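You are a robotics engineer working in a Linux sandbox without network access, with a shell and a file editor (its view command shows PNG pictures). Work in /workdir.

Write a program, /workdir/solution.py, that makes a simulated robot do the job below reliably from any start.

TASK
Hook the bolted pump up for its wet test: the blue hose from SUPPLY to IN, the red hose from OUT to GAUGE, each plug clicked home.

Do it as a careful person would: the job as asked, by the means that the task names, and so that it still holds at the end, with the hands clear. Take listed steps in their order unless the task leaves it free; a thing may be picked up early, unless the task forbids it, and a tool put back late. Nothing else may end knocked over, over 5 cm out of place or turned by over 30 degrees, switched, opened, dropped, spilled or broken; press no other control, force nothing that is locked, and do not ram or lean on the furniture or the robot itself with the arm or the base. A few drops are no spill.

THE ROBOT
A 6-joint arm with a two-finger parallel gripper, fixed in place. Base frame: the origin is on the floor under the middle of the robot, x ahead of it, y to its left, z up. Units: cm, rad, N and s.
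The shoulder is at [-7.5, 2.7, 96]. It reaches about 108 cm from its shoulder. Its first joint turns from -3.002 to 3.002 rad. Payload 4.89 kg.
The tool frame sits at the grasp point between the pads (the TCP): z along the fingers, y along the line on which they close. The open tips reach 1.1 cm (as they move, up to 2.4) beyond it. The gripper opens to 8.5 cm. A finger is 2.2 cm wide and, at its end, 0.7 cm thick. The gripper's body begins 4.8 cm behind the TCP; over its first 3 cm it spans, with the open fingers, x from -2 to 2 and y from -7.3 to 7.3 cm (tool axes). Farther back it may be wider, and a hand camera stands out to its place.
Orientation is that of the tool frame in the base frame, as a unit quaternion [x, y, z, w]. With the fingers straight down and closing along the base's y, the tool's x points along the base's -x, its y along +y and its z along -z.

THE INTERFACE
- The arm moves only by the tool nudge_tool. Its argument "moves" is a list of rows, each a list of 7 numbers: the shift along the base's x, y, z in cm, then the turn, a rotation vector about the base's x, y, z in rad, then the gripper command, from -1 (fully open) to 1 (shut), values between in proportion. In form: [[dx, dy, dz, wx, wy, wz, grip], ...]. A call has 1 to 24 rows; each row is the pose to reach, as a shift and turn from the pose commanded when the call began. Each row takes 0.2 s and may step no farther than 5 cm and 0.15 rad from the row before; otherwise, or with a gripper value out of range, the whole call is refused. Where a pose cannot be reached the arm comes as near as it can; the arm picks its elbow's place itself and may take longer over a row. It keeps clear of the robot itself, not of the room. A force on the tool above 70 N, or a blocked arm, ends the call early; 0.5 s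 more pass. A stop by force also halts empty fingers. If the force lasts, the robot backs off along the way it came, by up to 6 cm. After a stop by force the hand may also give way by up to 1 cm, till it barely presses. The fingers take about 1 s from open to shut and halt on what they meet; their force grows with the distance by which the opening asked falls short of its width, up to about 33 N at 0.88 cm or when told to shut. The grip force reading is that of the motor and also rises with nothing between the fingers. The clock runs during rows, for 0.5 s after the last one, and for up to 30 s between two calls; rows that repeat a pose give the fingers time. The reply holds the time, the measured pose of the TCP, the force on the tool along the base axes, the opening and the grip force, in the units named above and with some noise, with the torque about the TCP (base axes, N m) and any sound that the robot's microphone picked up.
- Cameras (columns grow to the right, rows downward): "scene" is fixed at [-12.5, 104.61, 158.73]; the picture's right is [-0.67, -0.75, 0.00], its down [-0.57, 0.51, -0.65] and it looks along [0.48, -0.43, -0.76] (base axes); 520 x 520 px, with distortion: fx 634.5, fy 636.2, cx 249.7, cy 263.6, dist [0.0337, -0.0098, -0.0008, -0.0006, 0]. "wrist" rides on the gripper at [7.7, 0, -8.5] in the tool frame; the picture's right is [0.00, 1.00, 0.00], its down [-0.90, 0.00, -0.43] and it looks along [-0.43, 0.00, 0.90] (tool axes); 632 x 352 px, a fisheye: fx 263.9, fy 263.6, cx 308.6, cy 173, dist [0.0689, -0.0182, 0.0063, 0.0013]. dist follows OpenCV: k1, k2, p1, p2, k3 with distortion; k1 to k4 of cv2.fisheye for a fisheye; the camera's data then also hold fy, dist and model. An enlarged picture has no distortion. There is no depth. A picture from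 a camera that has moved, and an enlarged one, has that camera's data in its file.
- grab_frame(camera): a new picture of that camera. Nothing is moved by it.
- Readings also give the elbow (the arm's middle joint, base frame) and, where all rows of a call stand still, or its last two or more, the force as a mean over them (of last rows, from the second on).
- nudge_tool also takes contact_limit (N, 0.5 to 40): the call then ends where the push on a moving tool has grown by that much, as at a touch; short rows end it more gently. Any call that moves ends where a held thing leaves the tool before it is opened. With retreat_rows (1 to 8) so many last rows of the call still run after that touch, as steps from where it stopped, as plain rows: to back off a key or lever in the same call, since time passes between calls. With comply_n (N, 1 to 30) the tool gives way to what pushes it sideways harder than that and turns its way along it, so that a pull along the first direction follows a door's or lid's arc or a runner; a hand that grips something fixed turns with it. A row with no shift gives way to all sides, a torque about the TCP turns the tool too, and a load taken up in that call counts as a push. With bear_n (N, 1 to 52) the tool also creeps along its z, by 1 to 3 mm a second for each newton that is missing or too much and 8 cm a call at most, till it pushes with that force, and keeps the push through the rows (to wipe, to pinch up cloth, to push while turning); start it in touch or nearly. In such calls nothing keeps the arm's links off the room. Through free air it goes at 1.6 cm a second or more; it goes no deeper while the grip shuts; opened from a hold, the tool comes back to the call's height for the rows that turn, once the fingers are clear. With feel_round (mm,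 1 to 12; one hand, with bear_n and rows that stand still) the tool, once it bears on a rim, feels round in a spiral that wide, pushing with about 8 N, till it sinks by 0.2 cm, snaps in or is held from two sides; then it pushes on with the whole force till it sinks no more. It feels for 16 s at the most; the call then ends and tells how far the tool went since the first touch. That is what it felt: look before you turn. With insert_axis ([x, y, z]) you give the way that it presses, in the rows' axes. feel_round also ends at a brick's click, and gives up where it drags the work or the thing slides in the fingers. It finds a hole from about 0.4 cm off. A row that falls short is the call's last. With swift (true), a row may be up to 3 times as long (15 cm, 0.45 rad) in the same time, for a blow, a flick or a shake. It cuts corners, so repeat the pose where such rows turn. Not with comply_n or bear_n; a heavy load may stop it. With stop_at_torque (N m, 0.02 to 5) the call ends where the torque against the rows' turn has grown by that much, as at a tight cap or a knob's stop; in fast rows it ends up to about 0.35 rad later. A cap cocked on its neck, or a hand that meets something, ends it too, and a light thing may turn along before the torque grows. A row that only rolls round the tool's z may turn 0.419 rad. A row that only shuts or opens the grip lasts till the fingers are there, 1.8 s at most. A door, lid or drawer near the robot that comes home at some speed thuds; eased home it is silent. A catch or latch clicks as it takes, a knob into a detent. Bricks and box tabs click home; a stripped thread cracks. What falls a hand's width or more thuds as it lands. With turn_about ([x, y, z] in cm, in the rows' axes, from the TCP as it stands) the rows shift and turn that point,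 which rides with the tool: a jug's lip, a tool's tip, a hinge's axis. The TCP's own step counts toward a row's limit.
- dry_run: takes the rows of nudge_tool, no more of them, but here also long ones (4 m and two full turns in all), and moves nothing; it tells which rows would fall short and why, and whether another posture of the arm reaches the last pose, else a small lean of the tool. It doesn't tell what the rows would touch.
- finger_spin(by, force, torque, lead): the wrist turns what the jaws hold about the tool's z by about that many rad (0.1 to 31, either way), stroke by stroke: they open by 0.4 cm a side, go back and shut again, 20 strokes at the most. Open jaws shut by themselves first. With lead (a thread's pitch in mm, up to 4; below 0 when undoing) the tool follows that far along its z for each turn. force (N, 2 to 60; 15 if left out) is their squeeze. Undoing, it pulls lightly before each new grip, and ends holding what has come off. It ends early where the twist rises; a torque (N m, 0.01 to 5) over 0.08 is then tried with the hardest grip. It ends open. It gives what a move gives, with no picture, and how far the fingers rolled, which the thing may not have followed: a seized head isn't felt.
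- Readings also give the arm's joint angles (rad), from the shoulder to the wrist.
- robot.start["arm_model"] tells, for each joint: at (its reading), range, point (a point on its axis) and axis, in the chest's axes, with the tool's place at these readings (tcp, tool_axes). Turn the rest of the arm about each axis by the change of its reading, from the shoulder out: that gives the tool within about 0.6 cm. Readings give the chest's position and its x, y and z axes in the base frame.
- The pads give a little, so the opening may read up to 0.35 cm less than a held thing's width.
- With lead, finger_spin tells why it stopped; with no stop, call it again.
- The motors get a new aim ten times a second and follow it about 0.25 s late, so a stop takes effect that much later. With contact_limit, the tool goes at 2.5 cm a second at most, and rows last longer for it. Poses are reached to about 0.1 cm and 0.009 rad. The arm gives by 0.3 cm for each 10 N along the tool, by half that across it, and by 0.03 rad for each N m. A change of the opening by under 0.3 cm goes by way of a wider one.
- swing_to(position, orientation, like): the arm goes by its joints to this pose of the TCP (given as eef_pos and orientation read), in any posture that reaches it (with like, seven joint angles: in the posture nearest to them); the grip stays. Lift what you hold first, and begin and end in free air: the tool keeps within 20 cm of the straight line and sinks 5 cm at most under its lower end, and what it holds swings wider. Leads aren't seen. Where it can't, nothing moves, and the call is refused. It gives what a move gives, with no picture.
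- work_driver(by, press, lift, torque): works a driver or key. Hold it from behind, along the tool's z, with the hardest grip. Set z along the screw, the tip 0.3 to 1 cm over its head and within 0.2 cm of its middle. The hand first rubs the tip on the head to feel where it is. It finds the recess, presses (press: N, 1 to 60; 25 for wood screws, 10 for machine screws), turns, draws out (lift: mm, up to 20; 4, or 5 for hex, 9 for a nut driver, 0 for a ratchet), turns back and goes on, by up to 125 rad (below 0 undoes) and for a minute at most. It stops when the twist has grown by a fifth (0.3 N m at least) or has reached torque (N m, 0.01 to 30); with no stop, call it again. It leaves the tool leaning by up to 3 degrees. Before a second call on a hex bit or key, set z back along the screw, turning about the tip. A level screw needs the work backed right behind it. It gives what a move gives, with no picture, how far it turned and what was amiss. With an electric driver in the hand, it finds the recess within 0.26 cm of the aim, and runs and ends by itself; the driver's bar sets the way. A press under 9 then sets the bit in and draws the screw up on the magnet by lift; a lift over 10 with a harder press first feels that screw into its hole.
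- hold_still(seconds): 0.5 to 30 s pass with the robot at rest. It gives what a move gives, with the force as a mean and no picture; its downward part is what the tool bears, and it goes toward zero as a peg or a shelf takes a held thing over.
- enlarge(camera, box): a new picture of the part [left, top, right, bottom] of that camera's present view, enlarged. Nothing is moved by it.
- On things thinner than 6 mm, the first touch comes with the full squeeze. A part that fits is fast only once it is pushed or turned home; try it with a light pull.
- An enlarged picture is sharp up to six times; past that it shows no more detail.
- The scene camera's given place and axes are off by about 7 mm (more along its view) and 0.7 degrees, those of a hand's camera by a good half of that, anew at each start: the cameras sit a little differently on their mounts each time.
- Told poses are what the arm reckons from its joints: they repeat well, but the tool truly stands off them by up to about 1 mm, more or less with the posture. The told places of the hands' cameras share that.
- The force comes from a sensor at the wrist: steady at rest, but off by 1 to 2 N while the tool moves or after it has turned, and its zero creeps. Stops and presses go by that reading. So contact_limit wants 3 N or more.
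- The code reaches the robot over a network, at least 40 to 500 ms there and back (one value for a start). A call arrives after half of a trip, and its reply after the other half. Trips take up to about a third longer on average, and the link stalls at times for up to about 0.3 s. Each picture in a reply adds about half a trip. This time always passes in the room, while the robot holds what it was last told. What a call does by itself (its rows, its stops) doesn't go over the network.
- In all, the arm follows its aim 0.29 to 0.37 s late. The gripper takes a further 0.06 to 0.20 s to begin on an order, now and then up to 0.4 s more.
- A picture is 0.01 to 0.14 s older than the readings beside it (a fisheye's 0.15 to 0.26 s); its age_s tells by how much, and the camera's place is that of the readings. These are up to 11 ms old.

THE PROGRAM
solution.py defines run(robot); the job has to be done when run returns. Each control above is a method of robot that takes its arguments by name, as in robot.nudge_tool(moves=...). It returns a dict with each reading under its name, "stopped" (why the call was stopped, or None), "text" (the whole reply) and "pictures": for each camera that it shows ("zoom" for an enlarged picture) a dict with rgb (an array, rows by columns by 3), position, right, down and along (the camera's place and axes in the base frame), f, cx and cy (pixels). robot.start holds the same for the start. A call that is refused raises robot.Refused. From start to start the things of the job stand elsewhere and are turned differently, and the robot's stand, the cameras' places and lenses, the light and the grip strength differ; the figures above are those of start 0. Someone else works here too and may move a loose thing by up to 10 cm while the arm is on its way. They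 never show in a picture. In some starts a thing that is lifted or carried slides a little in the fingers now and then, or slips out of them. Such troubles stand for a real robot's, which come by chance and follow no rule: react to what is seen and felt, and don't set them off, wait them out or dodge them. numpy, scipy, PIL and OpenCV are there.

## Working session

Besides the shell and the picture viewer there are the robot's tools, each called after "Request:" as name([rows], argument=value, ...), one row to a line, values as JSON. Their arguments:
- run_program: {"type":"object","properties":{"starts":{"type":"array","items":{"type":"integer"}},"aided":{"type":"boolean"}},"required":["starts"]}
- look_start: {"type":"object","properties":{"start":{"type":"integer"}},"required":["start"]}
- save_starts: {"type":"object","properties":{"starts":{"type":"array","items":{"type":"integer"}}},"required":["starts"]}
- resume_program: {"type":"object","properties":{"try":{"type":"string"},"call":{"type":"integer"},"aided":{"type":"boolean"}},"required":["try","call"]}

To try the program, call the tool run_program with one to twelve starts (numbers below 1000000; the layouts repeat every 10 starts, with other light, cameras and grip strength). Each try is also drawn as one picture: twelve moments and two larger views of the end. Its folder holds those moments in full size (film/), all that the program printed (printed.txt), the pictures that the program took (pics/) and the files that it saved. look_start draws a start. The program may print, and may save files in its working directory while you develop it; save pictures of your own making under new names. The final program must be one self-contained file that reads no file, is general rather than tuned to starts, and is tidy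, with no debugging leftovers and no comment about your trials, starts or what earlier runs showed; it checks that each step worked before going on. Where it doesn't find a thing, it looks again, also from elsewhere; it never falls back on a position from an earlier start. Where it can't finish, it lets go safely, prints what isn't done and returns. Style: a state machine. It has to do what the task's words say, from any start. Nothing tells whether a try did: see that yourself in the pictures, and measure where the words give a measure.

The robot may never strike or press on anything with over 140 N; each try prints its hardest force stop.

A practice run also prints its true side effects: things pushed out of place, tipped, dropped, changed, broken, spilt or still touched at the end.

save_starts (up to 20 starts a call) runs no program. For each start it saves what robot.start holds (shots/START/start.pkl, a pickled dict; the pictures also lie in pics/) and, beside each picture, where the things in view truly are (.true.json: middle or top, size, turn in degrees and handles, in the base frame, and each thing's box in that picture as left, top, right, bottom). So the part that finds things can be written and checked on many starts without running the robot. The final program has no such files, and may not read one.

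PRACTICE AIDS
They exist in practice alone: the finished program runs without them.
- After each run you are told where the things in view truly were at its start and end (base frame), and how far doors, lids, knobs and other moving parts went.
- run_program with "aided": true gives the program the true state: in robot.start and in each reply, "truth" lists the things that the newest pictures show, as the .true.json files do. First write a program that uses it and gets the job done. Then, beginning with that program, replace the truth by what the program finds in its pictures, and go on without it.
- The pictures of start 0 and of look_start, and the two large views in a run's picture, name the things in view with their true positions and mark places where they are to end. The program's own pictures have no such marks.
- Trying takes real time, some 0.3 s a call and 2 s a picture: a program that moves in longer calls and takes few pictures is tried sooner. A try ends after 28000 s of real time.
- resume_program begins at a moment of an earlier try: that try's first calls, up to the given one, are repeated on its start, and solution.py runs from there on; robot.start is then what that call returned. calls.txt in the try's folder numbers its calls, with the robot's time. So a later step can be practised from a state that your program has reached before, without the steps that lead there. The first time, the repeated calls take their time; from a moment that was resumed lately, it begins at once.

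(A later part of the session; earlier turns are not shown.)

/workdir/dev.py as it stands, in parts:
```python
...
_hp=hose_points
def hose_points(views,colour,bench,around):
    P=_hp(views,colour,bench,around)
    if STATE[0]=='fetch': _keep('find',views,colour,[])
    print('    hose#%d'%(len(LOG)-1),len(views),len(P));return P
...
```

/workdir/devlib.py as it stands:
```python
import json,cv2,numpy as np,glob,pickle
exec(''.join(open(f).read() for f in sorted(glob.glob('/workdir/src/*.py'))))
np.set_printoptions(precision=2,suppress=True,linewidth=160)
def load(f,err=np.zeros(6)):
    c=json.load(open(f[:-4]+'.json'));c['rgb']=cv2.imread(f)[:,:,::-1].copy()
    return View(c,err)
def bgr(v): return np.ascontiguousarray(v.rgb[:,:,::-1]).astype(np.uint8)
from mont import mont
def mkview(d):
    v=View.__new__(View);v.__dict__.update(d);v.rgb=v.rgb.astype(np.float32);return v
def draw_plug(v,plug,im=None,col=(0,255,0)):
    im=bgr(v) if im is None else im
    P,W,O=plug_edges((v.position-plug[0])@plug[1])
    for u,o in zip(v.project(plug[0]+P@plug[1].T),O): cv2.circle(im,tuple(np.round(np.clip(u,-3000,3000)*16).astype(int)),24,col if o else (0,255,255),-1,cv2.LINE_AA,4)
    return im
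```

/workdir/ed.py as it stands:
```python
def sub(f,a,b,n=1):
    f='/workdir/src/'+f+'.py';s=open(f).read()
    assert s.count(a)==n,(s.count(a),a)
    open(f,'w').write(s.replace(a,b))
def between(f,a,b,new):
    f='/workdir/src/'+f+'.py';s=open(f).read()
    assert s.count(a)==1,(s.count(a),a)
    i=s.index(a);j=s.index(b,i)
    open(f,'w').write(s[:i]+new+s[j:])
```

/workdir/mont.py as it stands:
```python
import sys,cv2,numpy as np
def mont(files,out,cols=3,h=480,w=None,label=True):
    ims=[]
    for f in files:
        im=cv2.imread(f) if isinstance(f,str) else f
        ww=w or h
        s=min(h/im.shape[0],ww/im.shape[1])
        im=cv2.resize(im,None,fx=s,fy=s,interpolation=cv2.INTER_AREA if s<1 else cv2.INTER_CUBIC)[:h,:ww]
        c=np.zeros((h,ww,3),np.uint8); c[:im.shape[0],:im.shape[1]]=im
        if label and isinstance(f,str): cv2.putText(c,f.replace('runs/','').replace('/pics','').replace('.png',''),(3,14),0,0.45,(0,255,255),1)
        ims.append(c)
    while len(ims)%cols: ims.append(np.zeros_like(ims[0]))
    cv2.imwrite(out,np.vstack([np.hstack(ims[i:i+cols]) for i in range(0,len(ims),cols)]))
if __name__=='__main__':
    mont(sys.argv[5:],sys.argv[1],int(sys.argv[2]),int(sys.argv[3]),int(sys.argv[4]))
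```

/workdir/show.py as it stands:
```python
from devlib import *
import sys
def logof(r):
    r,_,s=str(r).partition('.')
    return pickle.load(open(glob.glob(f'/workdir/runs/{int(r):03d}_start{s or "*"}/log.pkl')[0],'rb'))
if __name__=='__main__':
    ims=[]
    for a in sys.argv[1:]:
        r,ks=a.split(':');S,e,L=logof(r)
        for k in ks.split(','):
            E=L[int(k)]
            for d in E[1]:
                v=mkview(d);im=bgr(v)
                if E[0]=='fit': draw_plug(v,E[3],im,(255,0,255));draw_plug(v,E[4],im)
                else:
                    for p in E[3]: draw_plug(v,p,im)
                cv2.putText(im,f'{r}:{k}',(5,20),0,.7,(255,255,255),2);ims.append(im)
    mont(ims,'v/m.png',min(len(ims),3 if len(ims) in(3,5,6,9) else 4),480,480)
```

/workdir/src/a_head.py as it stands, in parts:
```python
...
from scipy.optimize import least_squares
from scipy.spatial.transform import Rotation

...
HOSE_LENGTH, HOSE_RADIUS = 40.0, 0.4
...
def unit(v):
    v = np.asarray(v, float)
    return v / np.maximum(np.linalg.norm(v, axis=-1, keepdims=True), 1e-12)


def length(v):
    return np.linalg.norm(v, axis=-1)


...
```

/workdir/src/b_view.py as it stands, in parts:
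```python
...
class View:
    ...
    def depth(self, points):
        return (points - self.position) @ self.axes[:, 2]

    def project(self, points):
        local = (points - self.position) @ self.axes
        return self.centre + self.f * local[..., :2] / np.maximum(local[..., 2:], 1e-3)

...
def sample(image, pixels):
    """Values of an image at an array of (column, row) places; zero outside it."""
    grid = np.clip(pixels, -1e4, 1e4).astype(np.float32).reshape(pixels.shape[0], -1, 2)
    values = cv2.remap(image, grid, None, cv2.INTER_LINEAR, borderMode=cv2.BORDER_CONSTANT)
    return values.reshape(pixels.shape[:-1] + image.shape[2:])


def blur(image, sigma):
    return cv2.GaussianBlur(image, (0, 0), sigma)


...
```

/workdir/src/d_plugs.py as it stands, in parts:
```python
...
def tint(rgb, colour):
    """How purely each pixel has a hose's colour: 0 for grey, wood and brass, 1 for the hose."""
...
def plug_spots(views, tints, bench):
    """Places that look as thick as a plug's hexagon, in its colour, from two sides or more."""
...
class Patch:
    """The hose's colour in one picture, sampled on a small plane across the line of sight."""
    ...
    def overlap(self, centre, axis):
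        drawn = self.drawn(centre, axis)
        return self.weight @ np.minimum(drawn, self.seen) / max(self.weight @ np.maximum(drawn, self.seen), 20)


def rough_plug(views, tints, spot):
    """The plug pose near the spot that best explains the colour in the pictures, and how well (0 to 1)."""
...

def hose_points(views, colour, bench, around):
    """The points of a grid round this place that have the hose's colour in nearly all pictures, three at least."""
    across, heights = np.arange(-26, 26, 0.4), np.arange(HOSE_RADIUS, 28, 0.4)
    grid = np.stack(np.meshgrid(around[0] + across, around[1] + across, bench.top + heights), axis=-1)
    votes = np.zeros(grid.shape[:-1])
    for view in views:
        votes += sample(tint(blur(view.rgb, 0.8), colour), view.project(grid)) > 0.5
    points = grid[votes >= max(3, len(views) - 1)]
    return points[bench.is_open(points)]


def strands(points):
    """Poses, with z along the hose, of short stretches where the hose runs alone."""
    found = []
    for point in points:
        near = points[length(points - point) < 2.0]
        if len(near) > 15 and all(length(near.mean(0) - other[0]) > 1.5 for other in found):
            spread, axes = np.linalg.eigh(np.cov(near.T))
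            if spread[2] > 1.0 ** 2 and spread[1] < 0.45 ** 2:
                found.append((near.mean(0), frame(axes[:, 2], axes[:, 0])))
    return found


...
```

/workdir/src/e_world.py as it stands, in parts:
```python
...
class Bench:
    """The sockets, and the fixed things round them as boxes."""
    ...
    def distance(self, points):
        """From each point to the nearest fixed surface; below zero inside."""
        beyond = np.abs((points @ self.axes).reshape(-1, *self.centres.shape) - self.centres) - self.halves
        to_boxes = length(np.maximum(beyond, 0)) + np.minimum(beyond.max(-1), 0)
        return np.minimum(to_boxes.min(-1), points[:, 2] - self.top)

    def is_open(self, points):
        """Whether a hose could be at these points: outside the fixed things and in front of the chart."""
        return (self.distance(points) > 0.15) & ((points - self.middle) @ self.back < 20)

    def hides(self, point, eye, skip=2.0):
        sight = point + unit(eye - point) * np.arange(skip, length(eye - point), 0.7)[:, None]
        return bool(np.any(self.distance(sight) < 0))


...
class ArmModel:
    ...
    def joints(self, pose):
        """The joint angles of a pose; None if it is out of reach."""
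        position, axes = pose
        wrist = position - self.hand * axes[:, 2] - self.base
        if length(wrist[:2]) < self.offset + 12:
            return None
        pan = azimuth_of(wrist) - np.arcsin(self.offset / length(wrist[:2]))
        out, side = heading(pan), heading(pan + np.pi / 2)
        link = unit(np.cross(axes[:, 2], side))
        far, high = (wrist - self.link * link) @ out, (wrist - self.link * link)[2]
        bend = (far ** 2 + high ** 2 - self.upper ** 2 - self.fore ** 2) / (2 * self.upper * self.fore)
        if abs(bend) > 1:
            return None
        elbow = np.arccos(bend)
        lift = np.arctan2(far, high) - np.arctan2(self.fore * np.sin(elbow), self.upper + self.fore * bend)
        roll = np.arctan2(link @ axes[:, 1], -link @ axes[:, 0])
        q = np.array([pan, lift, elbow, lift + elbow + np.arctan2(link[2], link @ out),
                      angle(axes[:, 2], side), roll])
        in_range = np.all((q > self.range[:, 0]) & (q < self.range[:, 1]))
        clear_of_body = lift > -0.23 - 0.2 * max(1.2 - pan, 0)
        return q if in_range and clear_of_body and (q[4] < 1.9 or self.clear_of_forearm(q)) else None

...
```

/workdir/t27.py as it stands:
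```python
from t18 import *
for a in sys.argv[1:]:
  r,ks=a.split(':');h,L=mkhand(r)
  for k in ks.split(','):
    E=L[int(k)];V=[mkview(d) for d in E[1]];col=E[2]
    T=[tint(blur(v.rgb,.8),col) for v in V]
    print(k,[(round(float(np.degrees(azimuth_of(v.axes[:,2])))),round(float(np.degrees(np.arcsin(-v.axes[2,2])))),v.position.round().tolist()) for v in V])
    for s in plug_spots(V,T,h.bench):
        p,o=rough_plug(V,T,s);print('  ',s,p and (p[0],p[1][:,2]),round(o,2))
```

Request:
run_program(starts=[10,11,15,16,17,18,19], aided=true)

```text
start 10: the program ran to its end; ended at 870 s after 378 calls; force stops 0; side effects: none; picture: runs/043_start10/film.png
truly, at the start (base frame, cm): blue test hose middle [26.5, 46.8, 74.5]; blue hose plug middle [23.0, 57.8, 74.8], turned 7.0 degrees; blue hose plug middle [31.0, 57.5, 74.8], turned 8.0 degrees; red test hose middle [25.3, 88.4, 74.5]; red hose plug middle [23.4, 77.0, 74.8], turned 21.0 degrees; red hose plug middle [31.3, 78.5, 74.8], turned 21.0 degrees; piston middle [37.0, 12.4, 74.8], turned -90.0 degrees; piston middle [37.0, 7.7, 74.8], turned -90.0 degrees; valve plate middle [48.7, 5.0, 74.7], turned -90.0 degrees; wobble plate middle [28.0, 6.0, 74.6], turned -90.0 degrees; drive housing middle [38.7, -7.0, 75.2], turned -90.0 degrees; diaphragm middle [49.7, -7.0, 74.5], turned -90.0 degrees
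truly, at the end (base frame, cm): blue test hose middle [42.3, 55.8, 96.2]; blue hose plug middle [41.0, 47.3, 85.9], turned 61.0 degrees; blue hose plug middle [41.1, 64.0, 86.0], turned -10.0 degrees; red test hose middle [41.8, 86.2, 96.3]; red hose plug middle [41.1, 94.7, 85.9], turned 145.0 degrees; red hose plug middle [41.0, 77.8, 85.9], turned -177.0 degrees; piston middle [37.0, 7.7, 74.8], turned -90.0 degrees; wobble plate middle [28.0, 6.0, 74.6], turned -90.0 degrees
DROP SUPPLY carry [-12.   0.   7.] -1.0
    follow None thud F [ 5.27 -7.04  2.61] w 2.56 h 5.94
CARRY: a move was stopped: injected drop
CARRY: the fingers hold no plug: they are 1.20 cm apart
RECOVER: a move was stopped: stopped in row 1: the held thing left the tool; the commanded pose
DROP IN carry [ -6. -10.   5.] -1.0
CARRY: a move was stopped: injected drop
[362.1] relay ('red', 'OUT')
CARRY: a move was stopped: stopped in row 3: the held thing left the tool; the commanded pose i
DROP OUT carry [-12.  -1.   5.] -0.4
    follow None thud F [-0.82 -1.05 -1.38] w 2.56 h 4.18
CARRY: a move was stopped: injected drop
[524.5] relay ('red', 'OUT')
[554.5] fetch ('red', 'OUT')
[656.8] relay ('red', 'OUT')
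[754.5] swivel ('red', 'GAUGE')

start 11: the program ran to its end; ended at 965 s after 380 calls; force stops 0; side effects: none; picture: runs/043_start11/film.png
truly, at the start (base frame, cm): blue test hose middle [34.0, 33.1, 74.5]; blue hose plug middle [27.3, 40.8, 74.8], turned 48.0 degrees; blue hose plug middle [33.8, 45.5, 74.8], turned 50.0 degrees; red test hose middle [22.1, 74.0, 74.5]; red hose plug middle [22.8, 62.5, 74.8], turned 34.0 degrees; red hose plug middle [30.1, 65.7, 74.8], turned 34.0 degrees; piston middle [37.0, 2.4, 74.8], turned -90.0 degrees; piston middle [37.0, -2.3, 74.8], turned -90.0 degrees
truly, at the end (base frame, cm): blue test hose middle [42.7, 45.4, 95.4]; blue hose plug middle [41.0, 37.3, 85.9], turned 151.0 degrees; blue hose plug middle [41.0, 54.1, 85.9], turned -26.0 degrees; red test hose middle [41.6, 76.2, 96.3]; red hose plug middle [41.0, 84.6, 85.9], turned 149.0 degrees; red hose plug middle [41.0, 67.9, 85.9], turned -139.0 degrees
DROP SUPPLY carry [-13.   3.   5.] -0.2
    follow None thud F [ 0.64  1.19 -0.11] w 2.65 h 4.11
CARRY: a move was stopped: injected drop
DROP IN align [ 0. -0.  4.] -1.0
ALIGN: a move was stopped: injected drop
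GRIP: a close picture doesn't show the plug where it was seen before
INSPECT: a close picture doesn't show the plug where it was seen before
INSPECT: a close picture doesn't show the plug where it was seen before
[395.5] swivel ('blue', 'IN')
[447.6] swivel ('blue', 'IN')
[447.6] fetch ('blue', 'IN')
FETCH: the fingers hold no hose: they are 1.64 cm apart
[522.0] swivel ('blue', 'IN')
[522.0] fetch ('blue', 'IN')
FETCH: a move was stopped: the arm fell short
INSPECT: a close picture doesn't show the plug where it was seen before
DROP OUT carry [-12.  -1.   6.] -0.8
    follow None thud F [ 2.53 -2.25 -1.26] w 2.65 h 4.66
CARRY: a move was stopped: injected drop
[744.8] relay ('red', 'OUT')
DROP GAUGE carry [-3. -7.  5.] -1.0
CARRY: a move was stopped: injected drop

start 15: the program ran to its end; ended at 1147 s after 462 calls; force stops 0; side effects: none; picture: runs/043_start15/film.png
truly, at the start (base frame, cm): blue test hose middle [26.9, 49.2, 74.5]; blue hose plug middle [28.5, 60.7, 74.8], turned -20.0 degrees; blue hose plug middle [35.6, 56.9, 74.8], turned -17.0 degrees; red test hose middle [29.2, 88.7, 74.5]; red hose plug middle [26.2, 77.5, 74.8], turned 16.0 degrees; red hose plug middle [34.2, 78.3, 74.8], turned 16.0 degrees
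truly, at the end (base frame, cm): blue test hose middle [46.0, 55.5, 95.7]; blue hose plug middle [46.0, 64.1, 85.9], turned -17.0 degrees; red test hose middle [37.4, 96.1, 74.5]; red hose plug middle [31.9, 87.5, 74.8], turned 170.0 degrees; red hose plug middle [33.6, 85.3, 74.8], turned -9.0 degrees
DROP SUPPLY carry [-18.  13.   1.] -0.0
CARRY: a move was stopped: injected drop
DROP IN carry [-3. -9.  4.] -1.0
CARRY: a move was stopped: injected drop
[376.7] relay ('red', 'OUT')
DROP OUT carry [-5.  0.  6.] -1.0
    follow None thud F [-2.17  0.16  3.77] w 2.55 h 4.24
CARRY: a move was stopped: injected drop
[478.1] fetch ('red', 'OUT')
FETCH: the fingers can't get at the red hose
[531.3] fetch ('red', 'OUT')
FETCH: the fingers can't get at the red hose
[584.1] fetch ('red', 'OUT')
FETCH: the fingers can't get at the red hose
[637.2] fetch ('red', 'OUT')
FETCH: the fingers hold no hose: they are 0.00 cm apart
[695.2] fetch ('red', 'OUT')
FETCH: the fingers can't get at the red hose
[748.1] fetch ('red', 'OUT')
FETCH: the fingers can't get at the red hose
[800.0] fetch ('red', 'OUT')
FETCH: the fingers hold no hose: they are 0.00 cm apart
[859.6] fetch ('red', 'OUT')
[922.2] fetch ('red', 'OUT')
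GRIP: the fingers met something on their way in
[1040.5] fetch ('red', 'OUT')
GRIP: the fingers met something on their way in
red plug in OUT: NOT DONE
red plug in GAUGE: NOT DONE

start 16: the program ran to its end; ended at 556 s after 256 calls; force stops 0; side effects: none; picture: runs/043_start16/film.png
truly, at the start (base frame, cm): blue test hose middle [37.1, 47.8, 74.5]; blue hose plug middle [31.5, 57.9, 74.8], turned 19.0 degrees; blue hose plug middle [39.4, 59.2, 74.8], turned 20.0 degrees; red test hose middle [36.2, 90.7, 74.5]; red hose plug middle [36.6, 79.1, 74.8], turned 32.0 degrees; red hose plug middle [44.0, 82.1, 74.8], turned 32.0 degrees
truly, at the end (base frame, cm): blue test hose middle [51.4, 45.7, 96.3]; blue hose plug middle [51.0, 37.3, 85.9], turned -15.0 degrees; blue hose plug middle [51.0, 54.1, 85.9], turned -11.0 degrees; red test hose middle [52.4, 77.1, 96.1]; red hose plug middle [51.0, 84.7, 86.0], turned 177.0 degrees; red hose plug middle [51.0, 67.9, 85.9], turned -148.0 degrees
DROP SUPPLY carry [-15.   9.   6.] -0.7
    follow None thud F [0.04 2.   2.22] w 2.55 h 4.76
CARRY: a move was stopped: injected drop
DROP IN carry [ 0. -6.  5.] -1.0
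CARRY: a move was stopped: injected drop
[322.3] relay ('red', 'OUT')
DROP OUT carry [-12.   8.   6.] -0.4
    follow None thud F [-0.46  0.78  0.83] w 2.55 h 4.36
CARRY: a move was stopped: injected drop
DROP GAUGE carry [ -4. -10.   2.] -1.0
CARRY: a move was stopped: injected drop

start 17: the program ran to its end; ended at 492 s after 229 calls; force stops 0; side effects: none; picture: runs/043_start17/film.png
truly, at the start (base frame, cm): blue test hose middle [42.1, 27.8, 74.5]; blue hose plug middle [36.3, 37.4, 74.8], turned 11.0 degrees; blue hose plug middle [44.0, 39.6, 74.8], turned 26.0 degrees; red test hose middle [33.6, 90.3, 74.5]; red hose plug middle [34.2, 78.7, 74.8], turned 33.0 degrees; red hose plug middle [41.6, 81.9, 74.8], turned 34.0 degrees
truly, at the end (base frame, cm): blue test hose middle [51.4, 45.8, 96.3]; blue hose plug middle [51.0, 37.3, 85.9], turned 58.0 degrees; blue hose plug middle [51.0, 54.1, 86.0], turned -18.0 degrees; red test hose middle [51.4, 76.3, 96.3]; red hose plug middle [51.0, 84.7, 85.9], turned -180.0 degrees; red hose plug middle [51.0, 67.9, 85.9], turned -141.0 degrees; piston middle [47.0, -2.3, 74.8], turned -90.0 degrees
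DROP SUPPLY carry [-15.  -0.  -0.] 0.0
    follow None thud F [ 0.15 -0.35 -0.56] w 2.64 h -1.52
CARRY: a move was stopped: injected drop
DROP IN carry [-1. -1.  4.] -1.0
CARRY: a move was stopped: injected drop
[303.8] relay ('red', 'OUT')
DROP OUT carry [-12.  11.   5.] -0.2
    follow None thud F [-0.59 -0.75 -0.33] w 2.57 h 4.02
CARRY: a move was stopped: injected drop

start 18: the program ran to its end; ended at 602 s after 266 calls; force stops 0; side effects: none; picture: runs/043_start18/film.png
truly, at the start (base frame, cm): blue test hose middle [46.6, 28.4, 74.5]; blue hose plug middle [41.4, 38.8, 74.8], turned 16.0 degrees; blue hose plug middle [49.4, 39.7, 74.8], turned 17.0 degrees; red test hose middle [39.2, 82.9, 74.5]; red hose plug middle [41.1, 71.4, 74.8], turned 40.0 degrees; red hose plug middle [48.1, 75.4, 74.8], turned 40.0 degrees
truly, at the end (base frame, cm): blue test hose middle [57.2, 45.9, 96.2]; blue hose plug middle [56.0, 37.3, 85.9], turned 65.0 degrees; blue hose plug middle [56.0, 54.1, 85.9], turned -39.0 degrees; red test hose middle [56.7, 76.4, 96.3]; red hose plug middle [56.0, 84.7, 85.9], turned -178.0 degrees; red hose plug middle [56.0, 67.9, 85.9], turned -130.0 degrees
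DROP SUPPLY carry [-12.  -0.   7.] -1.0
    follow None thud F [1.64 1.16 9.86] w 2.64 h 6.06
CARRY: a move was stopped: injected drop
CARRY: a move was stopped: stopped in row 8: the held thing left the tool; the commanded pose i
DROP IN carry [ -6. -11.   2.] -1.0
CARRY: a move was stopped: injected drop
[347.6] relay ('red', 'OUT')
DROP OUT carry [-10.   6.   2.] 0.0
    follow None thud F [ 0.02 -0.03  0.15] w 2.64 h 0.36
CARRY: a move was stopped: injected drop
DROP GAUGE carry [ -6. -11.   3.] -1.0
CARRY: a move was stopped: injected drop

start 19: the program ran to its end; ended at 812 s after 352 calls; force stops 0; side effects: none; picture: runs/043_start19/film.png
truly, at the start (base frame, cm): blue test hose middle [31.0, 35.6, 74.5]; blue hose plug middle [26.9, 46.4, 74.8], turned 10.0 degrees; blue hose plug middle [34.9, 46.5, 74.8], turned 11.0 degrees; red test hose middle [30.6, 84.0, 74.5]; red hose plug middle [27.6, 72.8, 74.8], turned 15.0 degrees; red hose plug middle [35.5, 73.5, 74.8], turned 16.0 degrees; piston middle [42.0, 2.4, 74.8], turned -90.0 degrees; valve plate middle [53.7, -5.0, 74.7], turned -90.0 degrees; piston middle [42.0, -2.3, 74.8], turned -90.0 degrees
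truly, at the end (base frame, cm): blue test hose middle [46.0, 45.7, 96.3]; blue hose plug middle [46.0, 54.1, 85.9], turned 177.0 degrees; blue hose plug middle [46.0, 37.3, 85.9], turned -121.0 degrees; red test hose middle [46.2, 76.1, 95.7]; red hose plug middle [46.0, 67.9, 85.9], turned 144.0 degrees; red hose plug middle [46.0, 84.7, 85.9], turned 161.0 degrees; piston middle [42.0, 2.4, 74.8], turned -90.0 degrees; piston middle [42.0, -2.3, 74.8], turned -90.0 degrees; wobble plate middle [33.0, -4.0, 74.6], turned -90.0 degrees
DROP SUPPLY carry [-13.   4.   7.] -0.9
    follow None thud F [-1.85  6.9   1.26] w 2.55 h 5.58
CARRY: a move was stopped: injected drop
[122.8] fetch ('blue', 'SUPPLY')
[200.7] fetch ('blue', 'SUPPLY')
DROP IN carry [-0. -0.  4.] -1.0
CARRY: a move was stopped: injected drop
[467.1] relay ('red', 'OUT')
DROP OUT carry [-3.  0.  5.] -1.0
CARRY: a move was stopped: injected drop
[562.4] relay ('red', 'OUT')
[649.0] swivel ('red', 'GAUGE')
DROP GAUGE carry [-1. -7.  4.] -1.0
CARRY: a move was stopped: injected drop
```

```bash
cd /workdir && sed -n '/DROP OUT/,$p' runs/043_start15/dev.txt | cut -c1-200 | head -60; echo; sed -n '/DROP IN/,/DROP OUT/p' runs/043_start11/dev.txt | grep -v "follow None" | cut -c1-220 | head -75
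```

```text
DROP OUT carry [-5.  0.  6.] -1.0
    follow None thud F [-2.17  0.16  3.77] w 2.55 h 4.24
CARRY: a move was stopped: injected drop
[447.1] recover ('red', 'OUT')
[451.1] find ('red', 'OUT')
    find#25 2
    find#26 3
    hose#26 3 1300
    find#27 2
    find#28 3
    hose#28 3 1388
[478.1] fetch ('red', 'OUT')
    hose#29 4 1382
    ends [38.16 86.17 75.56]
    fetch plan None None cpu 3.5
FETCH: the fingers can't get at the red hose
[494.2] recover ('red', 'OUT')
[502.4] find ('red', 'OUT')
    find#30 2
    find#31 3
    hose#31 3 1259
    find#32 2
    find#33 3
    hose#33 3 1102
[531.3] fetch ('red', 'OUT')
    hose#34 4 1374
    ends [38.39 86.12 75.56]
    fetch plan None None cpu 3.5
FETCH: the fingers can't get at the red hose
[547.8] recover ('red', 'OUT')
[555.9] find ('red', 'OUT')
    find#35 2
    find#36 3
    hose#36 3 1163
    find#37 2
    find#38 3
    hose#38 3 1084
[584.1] fetch ('red', 'OUT')
    hose#39 4 1167
    ends [38.73 86.05 75.56]
    fetch plan None None cpu 3.4
FETCH: the fingers can't get at the red hose
[600.6] recover ('red', 'OUT')
[608.6] find ('red', 'OUT')
    find#40 2
    find#41 3
    hose#41 3 1304
    find#42 2
    find#43 3
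    hose#43 3 1397
[637.2] fetch ('red', 'OUT')
    hose#44 4 1391
    ends [38.16 86.21 75.56]
    fetch plan (array([36.72, 96.35, 82.23]), array([ 0.15,  0.48, -0.87])) [[37.0, 96.0, 94.0], [38.0, 85.0, 104.0], [34.0, 62.0, 104.0], [34.0, 77.0, 101.0], [34.0, 87.0, 91.0], [34.0, 91.0, 79.0], 
FETCH: the fingers hold no hose: they are 0.00 cm apart
[664.7] recover ('red', 'OUT')
[668.9] find ('red', 'OUT')
    find#45 2
    find#46 3
    hose#46 3 1208

DROP IN align [ 0. -0.  4.] -1.0
ALIGN: a move was stopped: injected drop
[216.4] recover ('blue', 'IN')
    follow row 9: the force on the tool changed by as None F [ 0.4 -0.1 -0.2] w 1.6 h -8.54
[228.4] find ('blue', 'IN')
    find#12 2 [40.93 37.21 86.09][-0.01 -0.01 -1.  ]
    find#13 3 [40.9  37.2  86.11][-0.01 -0.01 -1.  ]
    find#14 4 [40.94 37.21 86.1 ][-0.02 -0.01 -1.  ] [44.07 43.2  77.25][ 0.11 -0.39 -0.91]
[252.9] inspect ('blue', 'IN')
    fit#15 [44.07 43.24 77.13] [ 0.12 -0.42 -0.9 ] d [-0.    0.04 -0.11] shares [0.98 0.5 ]
    plan cost 2.86 lean 45 tool [-0.65 -0.48 -0.59] az -5 1.0 None cpu 13.8
[278.9] grip ('blue', 'IN')
    fit#16 [44.07 43.24 77.13] [ 0.12 -0.42 -0.9 ] d [-0. -0. -0.] shares [0.98 0.5  0.  ]
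GRIP: a close picture doesn't show the plug where it was seen before
[293.4] recover ('blue', 'IN')
[298.1] find ('blue', 'IN')
    find#17 2 [40.92 37.24 86.09][-0.04 -0.04 -1.  ]
    find#18 3 [40.87 37.24 86.12][-0.04 -0.04 -1.  ]
    find#19 4 [40.94 37.24 86.11][-0.03 -0.05 -1.  ]
    find#20 5 [40.96 37.27 86.1 ][-0.03 -0.03 -1.  ] [42.41 43.17 77.15][ 0.06 -0.45 -0.89]
[334.2] inspect ('blue', 'IN')
    fit#21 [42.63 43.11 76.88] [ 0.04 -0.48 -0.88] d [ 0.23 -0.06 -0.26] shares [0.98 0.27]
INSPECT: a close picture doesn't show the plug where it was seen before
[350.0] recover ('blue', 'IN')
[354.4] find ('blue', 'IN')
    find#22 2 [40.94 37.25 86.06][-0.05 -0.04 -1.  ]
    find#23 3 [40.94 37.25 86.07][-0.04 -0.04 -1.  ] [42.32 43.14 77.16][ 0.02 -0.47 -0.88]
[364.7] inspect ('blue', 'IN')
    fit#24 [42.52 43.17 77.  ] [ 0.04 -0.48 -0.87] d [ 0.2   0.04 -0.16] shares [0.98 0.27]
INSPECT: a close picture doesn't show the plug where it was seen before
[381.3] recover ('blue', 'IN')
[385.6] find ('blue', 'IN')
    find#25 2 [40.92 37.28 86.08][-0.04 -0.04 -1.  ]
    find#26 3 [40.9  37.28 86.1 ][-0.04 -0.04 -1.  ] [42.36 43.16 77.19][ 0.04 -0.46 -0.89]
[395.5] swivel ('blue', 'IN')
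[416.7] find ('blue', 'IN')
    find#27 2 [35.83 40.85 76.57][ 0.5   0.14 -0.85]
[428.9] inspect ('blue', 'IN')
    fit#28 [35.87 41.01 76.41] [ 0.52  0.15 -0.84] d [ 0.04  0.17 -0.16] shares [0.93 0.82]
    plan cost 1.67 lean 55 tool [ 0.08 -0.7  -0.71] az -40 1.0 None cpu 13.0
[447.6] swivel ('blue', 'IN')
[447.6] fetch ('blue', 'IN')
    hose#29 5 652
    ends None
    fetch plan (array([34.68, 41.97, 79.23]), array([ 0.34, -0.48, -0.81])) [[35.0, 42.0, 90.0], [34.0, 40.0, 90.0], [34.0, 40.0, 81.0], [34.0, 40.0, 79.0]] cpu 0.6
FETCH: the fingers hold no hose: they are 1.64 cm apart
[485.2] recover ('blue', 'IN')
[490.4] find ('blue', 'IN')
    find#30 2
    find#31 3 [40.82 37.16 86.12][-0.   -0.01 -1.  ] [35.89 40.89 76.61][ 0.54  0.14 -0.83]
[502.5] inspect ('blue', 'IN')
    fit#32 [35.9  40.99 76.4 ] [ 0.52  0.15 -0.84] d [ 0.01  0.1  -0.21] shares [0.83 0.81]
    plan cost 2.16 lean 55 tool [ 0.07 -0.7  -0.71] az -40 1.0 None cpu 11.9
[522.0] swivel ('blue', 'IN')
[522.0] fetch ('blue', 'IN')
    follow the arm fell short None F [ 2.5 -1.2 -2.7] w 4.16 
    TEXT time_s: 533.4 | eef_pos: [26.47, 34.74, 101.47] | orientation: [-0.486, 0.867, -0.003, 0.111] | force: [2.5, -1.2, -2.7] | ft_torque: [0.22, 0.28, 0.06] | gripper_width: 4.16 | gripper_force: 0.1 | joint angles:
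    goal [ 15.85  37.68 101.14] [ 1.36 -0.23  2.39  2.51  2.24  0.1 ] now [ 0.73 -0.32  2.24  2.14  1.62 -0.29] rows 8
FETCH: a move was stopped: the arm fell short
[533.4] recover ('blue', 'IN')
[534.8] find ('blue', 'IN')
    find#33 2
    find#34 3 [35.9  40.83 76.54][ 0.53  0.1  -0.84] [40.88 37.16 86.09][-0.   -0.01 -1.  ]
[547.6] inspect ('blue', 'IN')
    fit#35 [36.17 40.85 76.17] [ 0.52  0.16 -0.84] d [ 0.27  0.02 -0.36] shares [0.71 0.  ]
INSPECT: a close picture doesn't show the plug where it was seen before
[565.4] recover ('blue', 'IN')
[569.8] find ('blue', 'IN')
    find#36 2
    find#37 3 [40.82 37.17 86.1 ][-0.01 -0.01 -1.  ] [34.08 38.15 76.71][ 0.43 -0.09 -0.9 ]
[580.6] inspect ('blue', 'IN')
    fit#38 [34.14 38.31 76.52] [ 0.44 -0.05 -0.9 ] d [ 0.06  0.16 -0.18] shares [0.98 1.  ]
    plan cost 2.28 lean 40 tool [ 0.22  0.58 -0.78] az -30 -1.0 None cpu 15.1
[606.3] grip ('blue', 'IN')
    fit#39 [34.14 38.33 76.47] [ 0.44 -0.05 -0.9 ] d [-0.    0.02 -0.05] shares [0.9  0.98 0.96]
```

```bash
cd /workdir && python show.py 43.15:28,29 43.11:16,35
```

```text
(no output)
```

View /workdir/v/m.png

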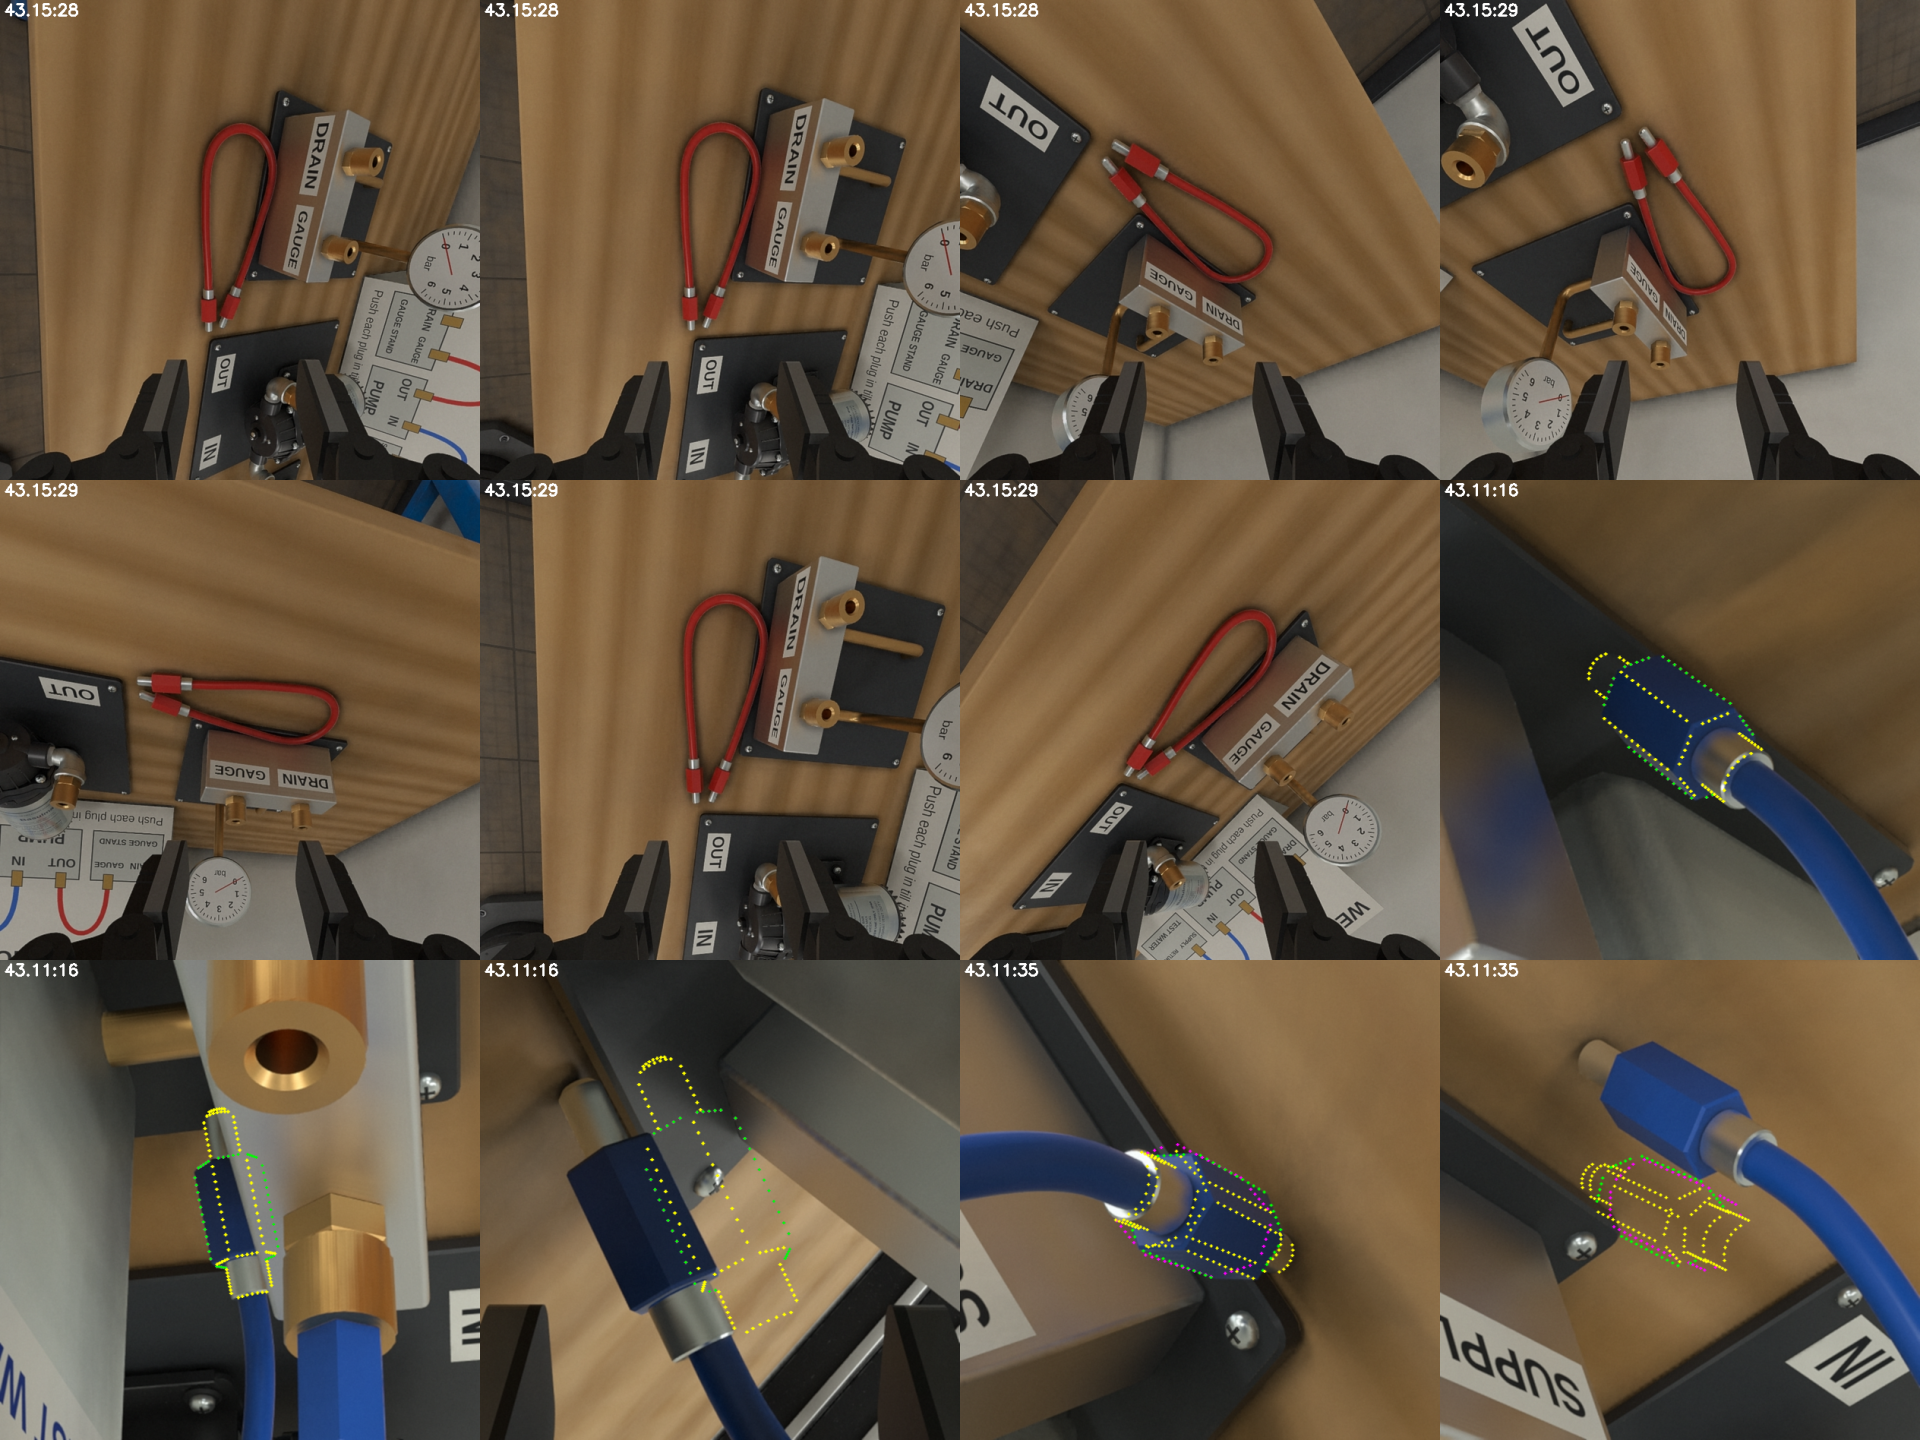

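```bash
cd /workdir && python t27.py 43.15:26,28,29; cat t19.py; python t19.py 43.15:29
```

```text
26 [(81, 46, [31.0, 70.0, 104.0]), (13, 46, [17.0, 82.0, 104.0]), (46, 46, [22.0, 74.0, 104.0])]
   [38.22 86.13 74.83] (array([38.3 , 86.15, 74.69]), array([ 0.2 , -0.98, -0.05])) 0.58
   [40.89 86.07 74.92] (array([41.04, 86.26, 74.73]), array([-0.21, -0.97, -0.12])) 0.56
28 [(-28, 46, [19.0, 98.0, 102.0]), (-34, 56, [25.0, 97.0, 105.0]), (43, 37, [25.0, 80.0, 102.0])]
   [38.24 85.85 74.81] (array([38.29, 86.15, 74.67]), array([ 0.15, -0.99,  0.03])) 0.59
   [40.94 86.19 74.83] (array([41.04, 86.27, 74.75]), array([-0.27, -0.96, -0.01])) 0.55
29 [(66, 37, [32.0, 74.0, 102.0]), (14, 26, [15.0, 87.0, 97.0]), (-44, 66, [31.0, 95.0, 108.0]), (-15, 30, [14.0, 95.0, 97.0])]
   [38.15 86.26 74.93] (array([38.25, 86.12, 74.85]), array([ 0.14, -0.99,  0.07])) 0.58
   [40.92 86.27 74.92] (array([41.01, 86.26, 74.72]), array([-0.24, -0.97, -0.07])) 0.57
from t18 import *
import time
ims=[]
for a in sys.argv[1:]:
    run,k=a.split(':');h,L=mkhand(run);b=h.bench;E=L[int(k)];V=[mkview(d) for d in E[1]]
    t=time.time();P=hose_points(V,E[2],b,meeting_point(np.array([v.position for v in V]),np.array([v.axes[:,2] for v in V]))[0]);S=strands(P)
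    sp=[x for x in [thick_part(P)] if x is not None]
    print(a,len(P),len(S),'%.1fs'%(time.time()-t),np.array(sp))
    for v in (V if len(V)>3 else V[:2]):
        im=bgr(v)
        for u in v.project(P): cv2.circle(im,tuple(np.clip(u,-9,3000).astype(int)),1,(255,255,255),-1)
        for c,A in S:
            u=v.project(np.array([c-.6*A[:,2],c+.6*A[:,2]])).astype(int);cv2.line(im,tuple(u[0]),tuple(u[1]),(0,255,0),3)
        ims.append(im)
    if len(V)>3: ims+=[im*0]*(6-len(V))
    for ax in((1,0),(1,2)):
        im=np.zeros((480,480,3),np.uint8);o=P.mean(0)
        f=lambda p:tuple((240-(p-o)[list(ax)]*12).astype(int))
        for p in P: cv2.circle(im,f(p),1,(255,255,255),-1)
        for c,A in S: cv2.line(im,f(c-.6*A[:,2]),f(c+.6*A[:,2]),(0,255,0),2)
        for s in sp: cv2.circle(im,f(s),10,(0,0,255),1)
        for s in b.sockets.values(): cv2.circle(im,f(s),12,(0,255,255),1)
        ims.append(im)
mont(ims,'v/m.png',4,400,400)
43.15:29 1362 13 0.5s [[38.11 86.4  75.56]]
```

View /workdir/v/m.png

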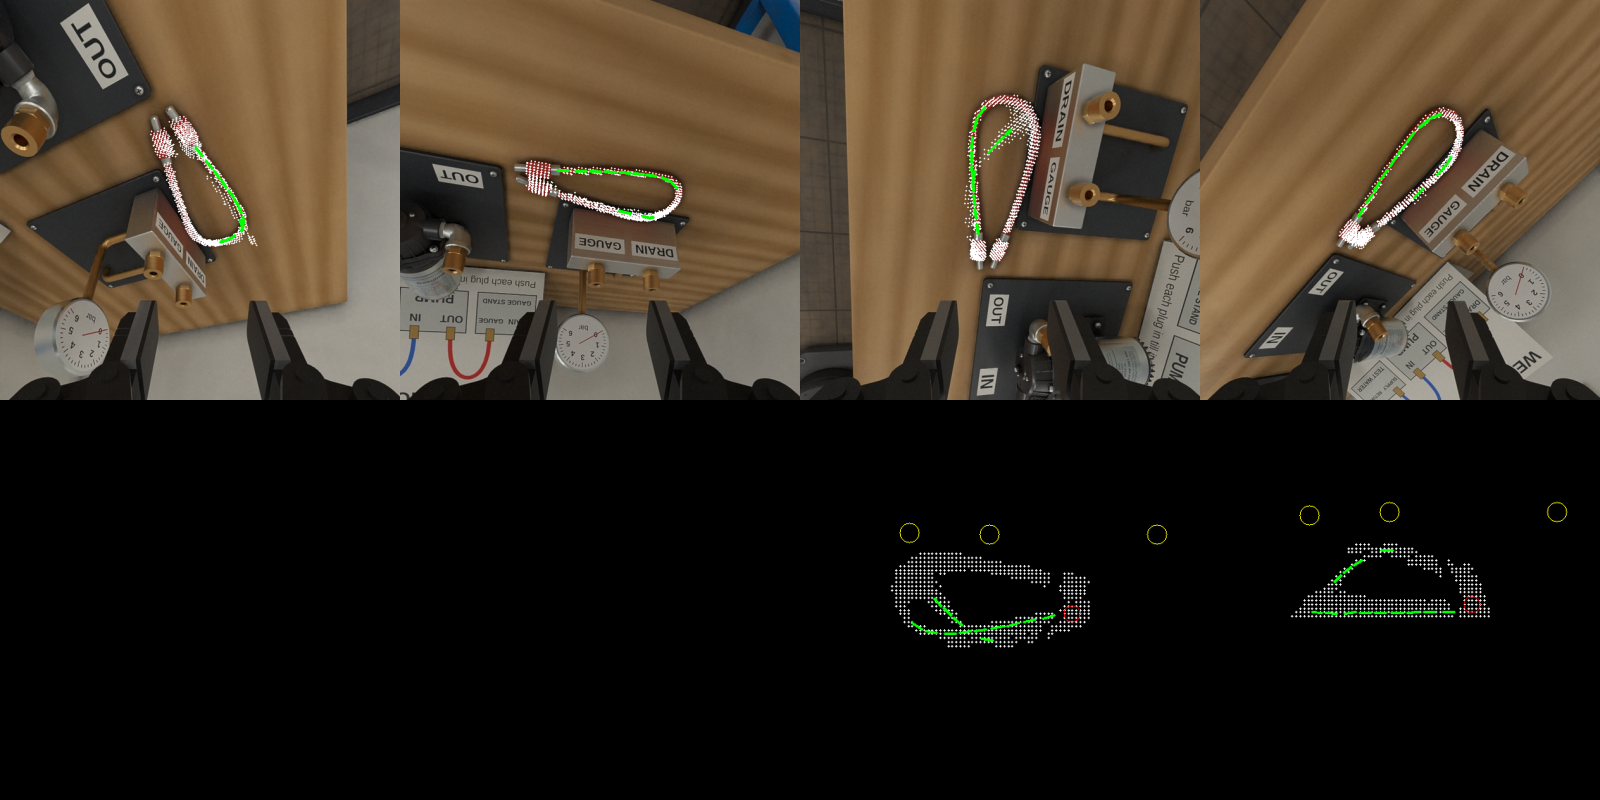

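```bash
cd /workdir && python - <<'E'
from ed import *
between('d_plugs','def hose_points(','def strands(','''def hose_points(views, colour, bench, around):
    """The points of a grid round this place that have the hose's colour in all pictures, three at least.

    A point may be hidden in one picture, if in two others it accounts for colour that nothing else does.
    """
    if len(views) < 3:
        return np.zeros((0, 3))
    across, heights = np.arange(-26, 26, 0.4), np.arange(HOSE_RADIUS, 28, 0.4)
    grid = np.stack(np.meshgrid(around[0] + across, around[1] + across, bench.top + heights), axis=-1)
    coloured = np.array([sample(tint(blur(view.rgb, 0.8), colour), view.project(grid)) > 0.5 for view in views])
    likely = coloured.sum(0) >= max(3, len(views) - 1)
    points, coloured = grid[likely], coloured[:, likely]
    sure = coloured.all(0)
    alone = [KDTree(pixels[sure]).query(pixels)[0] > 6 for pixels in (view.project(points) for view in views)]
    return points[(sure | (np.sum(coloured & alone, axis=0) >= 2)) & bench.is_open(points)]


''')
sub('a_head','from scipy.spatial.transform','from scipy.spatial import KDTree\nfrom scipy.spatial.transform')
sub('d_plugs','''        drawn = self.drawn(centre, axis)
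        return self.weight @ np.minimum(drawn, self.seen) / max(self.weight @ np.maximum(drawn, self.seen), 20)
''','''        """How well a plug explains the colour (0 to 1); colour apart from it may be the other plug's."""
        drawn = self.drawn(centre, axis)
        apart = KDTree(self.grid[drawn > 0.5]).query(self.grid)[0] > 0.7
        weight = self.weight * np.where(apart, APART, 1.0)
        return weight @ np.minimum(drawn, self.seen) / max(weight @ np.maximum(drawn, self.seen), 20)
''')
sub('e_world','lift > -0.23 - 0.2 * max(1.2 - pan, 0)','lift > -0.2 - 0.1 * max(1.2 - pan, 0)')
sub('e_world','''    def hides(self, point, eye, skip=2.0):
        sight = point + unit(eye - point) * np.arange(skip, length(eye - point), 0.7)[:, None]
        return bool(np.any(self.distance(sight) < 0))
''','''    def hides(self, point, eye):
        """Whether a fixed thing covers part of a plug at this point."""
        sight = point + unit(eye - point) * np.arange(2.0, length(eye - point), 0.7)[:, None]
        return bool(np.any(self.distance(sight) < np.clip(self.distance(point[None])[0], 0, 0.8)))
''')
E
cat > t29.py <<'E'
from t18 import *
import devlib,random
random.seed(int(sys.argv[1]));out=[]
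for f in sorted(glob.glob('runs/0[234][345]_start1*/log.pkl'))[int(sys.argv[1])::2]:
    S,e,L=pickle.load(open(f,'rb'))
    if not S: continue
    b=Bench(S);ks=[k for k,E in enumerate(L) if E[0]=='find']
    for k in random.sample(ks,min(6,len(ks))):
        E=L[k];V=[mkview(d) for d in E[1]];T=[tint(blur(v.rgb,.8),E[2]) for v in V]
        for s in plug_spots(V,T,b):
            devlib.APART=1.0;p,o=rough_plug(V,T,s)
            if p is None: continue
            P=[Patch(v,t,s) for v,t in zip(V,T)];P=[q for q in P if q.seen[length(q.grid) < 0.8].sum() > 25]
            devlib.APART=0.3;o2=sorted(q.overlap(p[0],p[1][:,2]) for q in P)[-2]
            if o<=0.6 and o2>0.6:
                ims=[]
                for v in V[:3]:
                    u=v.project(p[0]);r=int(5*v.f/v.depth(p[0]));ims.append(cv2.resize(cv2.getRectSubPix(draw_plug(v,p),(2*r,2*r),tuple(map(float,u))),(120,120)))
                im=np.hstack(ims+[ims[0]*0]*(3-len(ims)));cv2.putText(im,'%.2f %.2f'%(o,o2),(3,14),0,.5,(255,255,255),2)
            else: im=None
            out.append((o,o2,im))
pickle.dump(out,open('v/o%s.pkl'%sys.argv[1],'wb'))
E
python t29.py 0 & python t29.py 1; wait; python - <<'E'
import pickle,numpy as np
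from mont import mont
O=pickle.load(open('v/o0.pkl','rb'))+pickle.load(open('v/o1.pkl','rb'))
A=np.array([o[:2] for o in O]);print(len(A),np.sort(A[A[:,0]>.6,1])[:30].round(2))
I=[o[2] for o in sorted(O,key=lambda o:-o[1]) if o[2] is not None];print(len(I));mont(I[:48],'v/m.png',4,120,360)
E
```

```text
433 [0.63 0.65 0.66 0.67 0.68 0.69 0.69 0.7  0.72 0.72 0.73 0.73 0.73 0.73
 0.74 0.74 0.74 0.74 0.75 0.75 0.75 0.75 0.76 0.76 0.76 0.76 0.76 0.77
 0.77 0.77]
74
```

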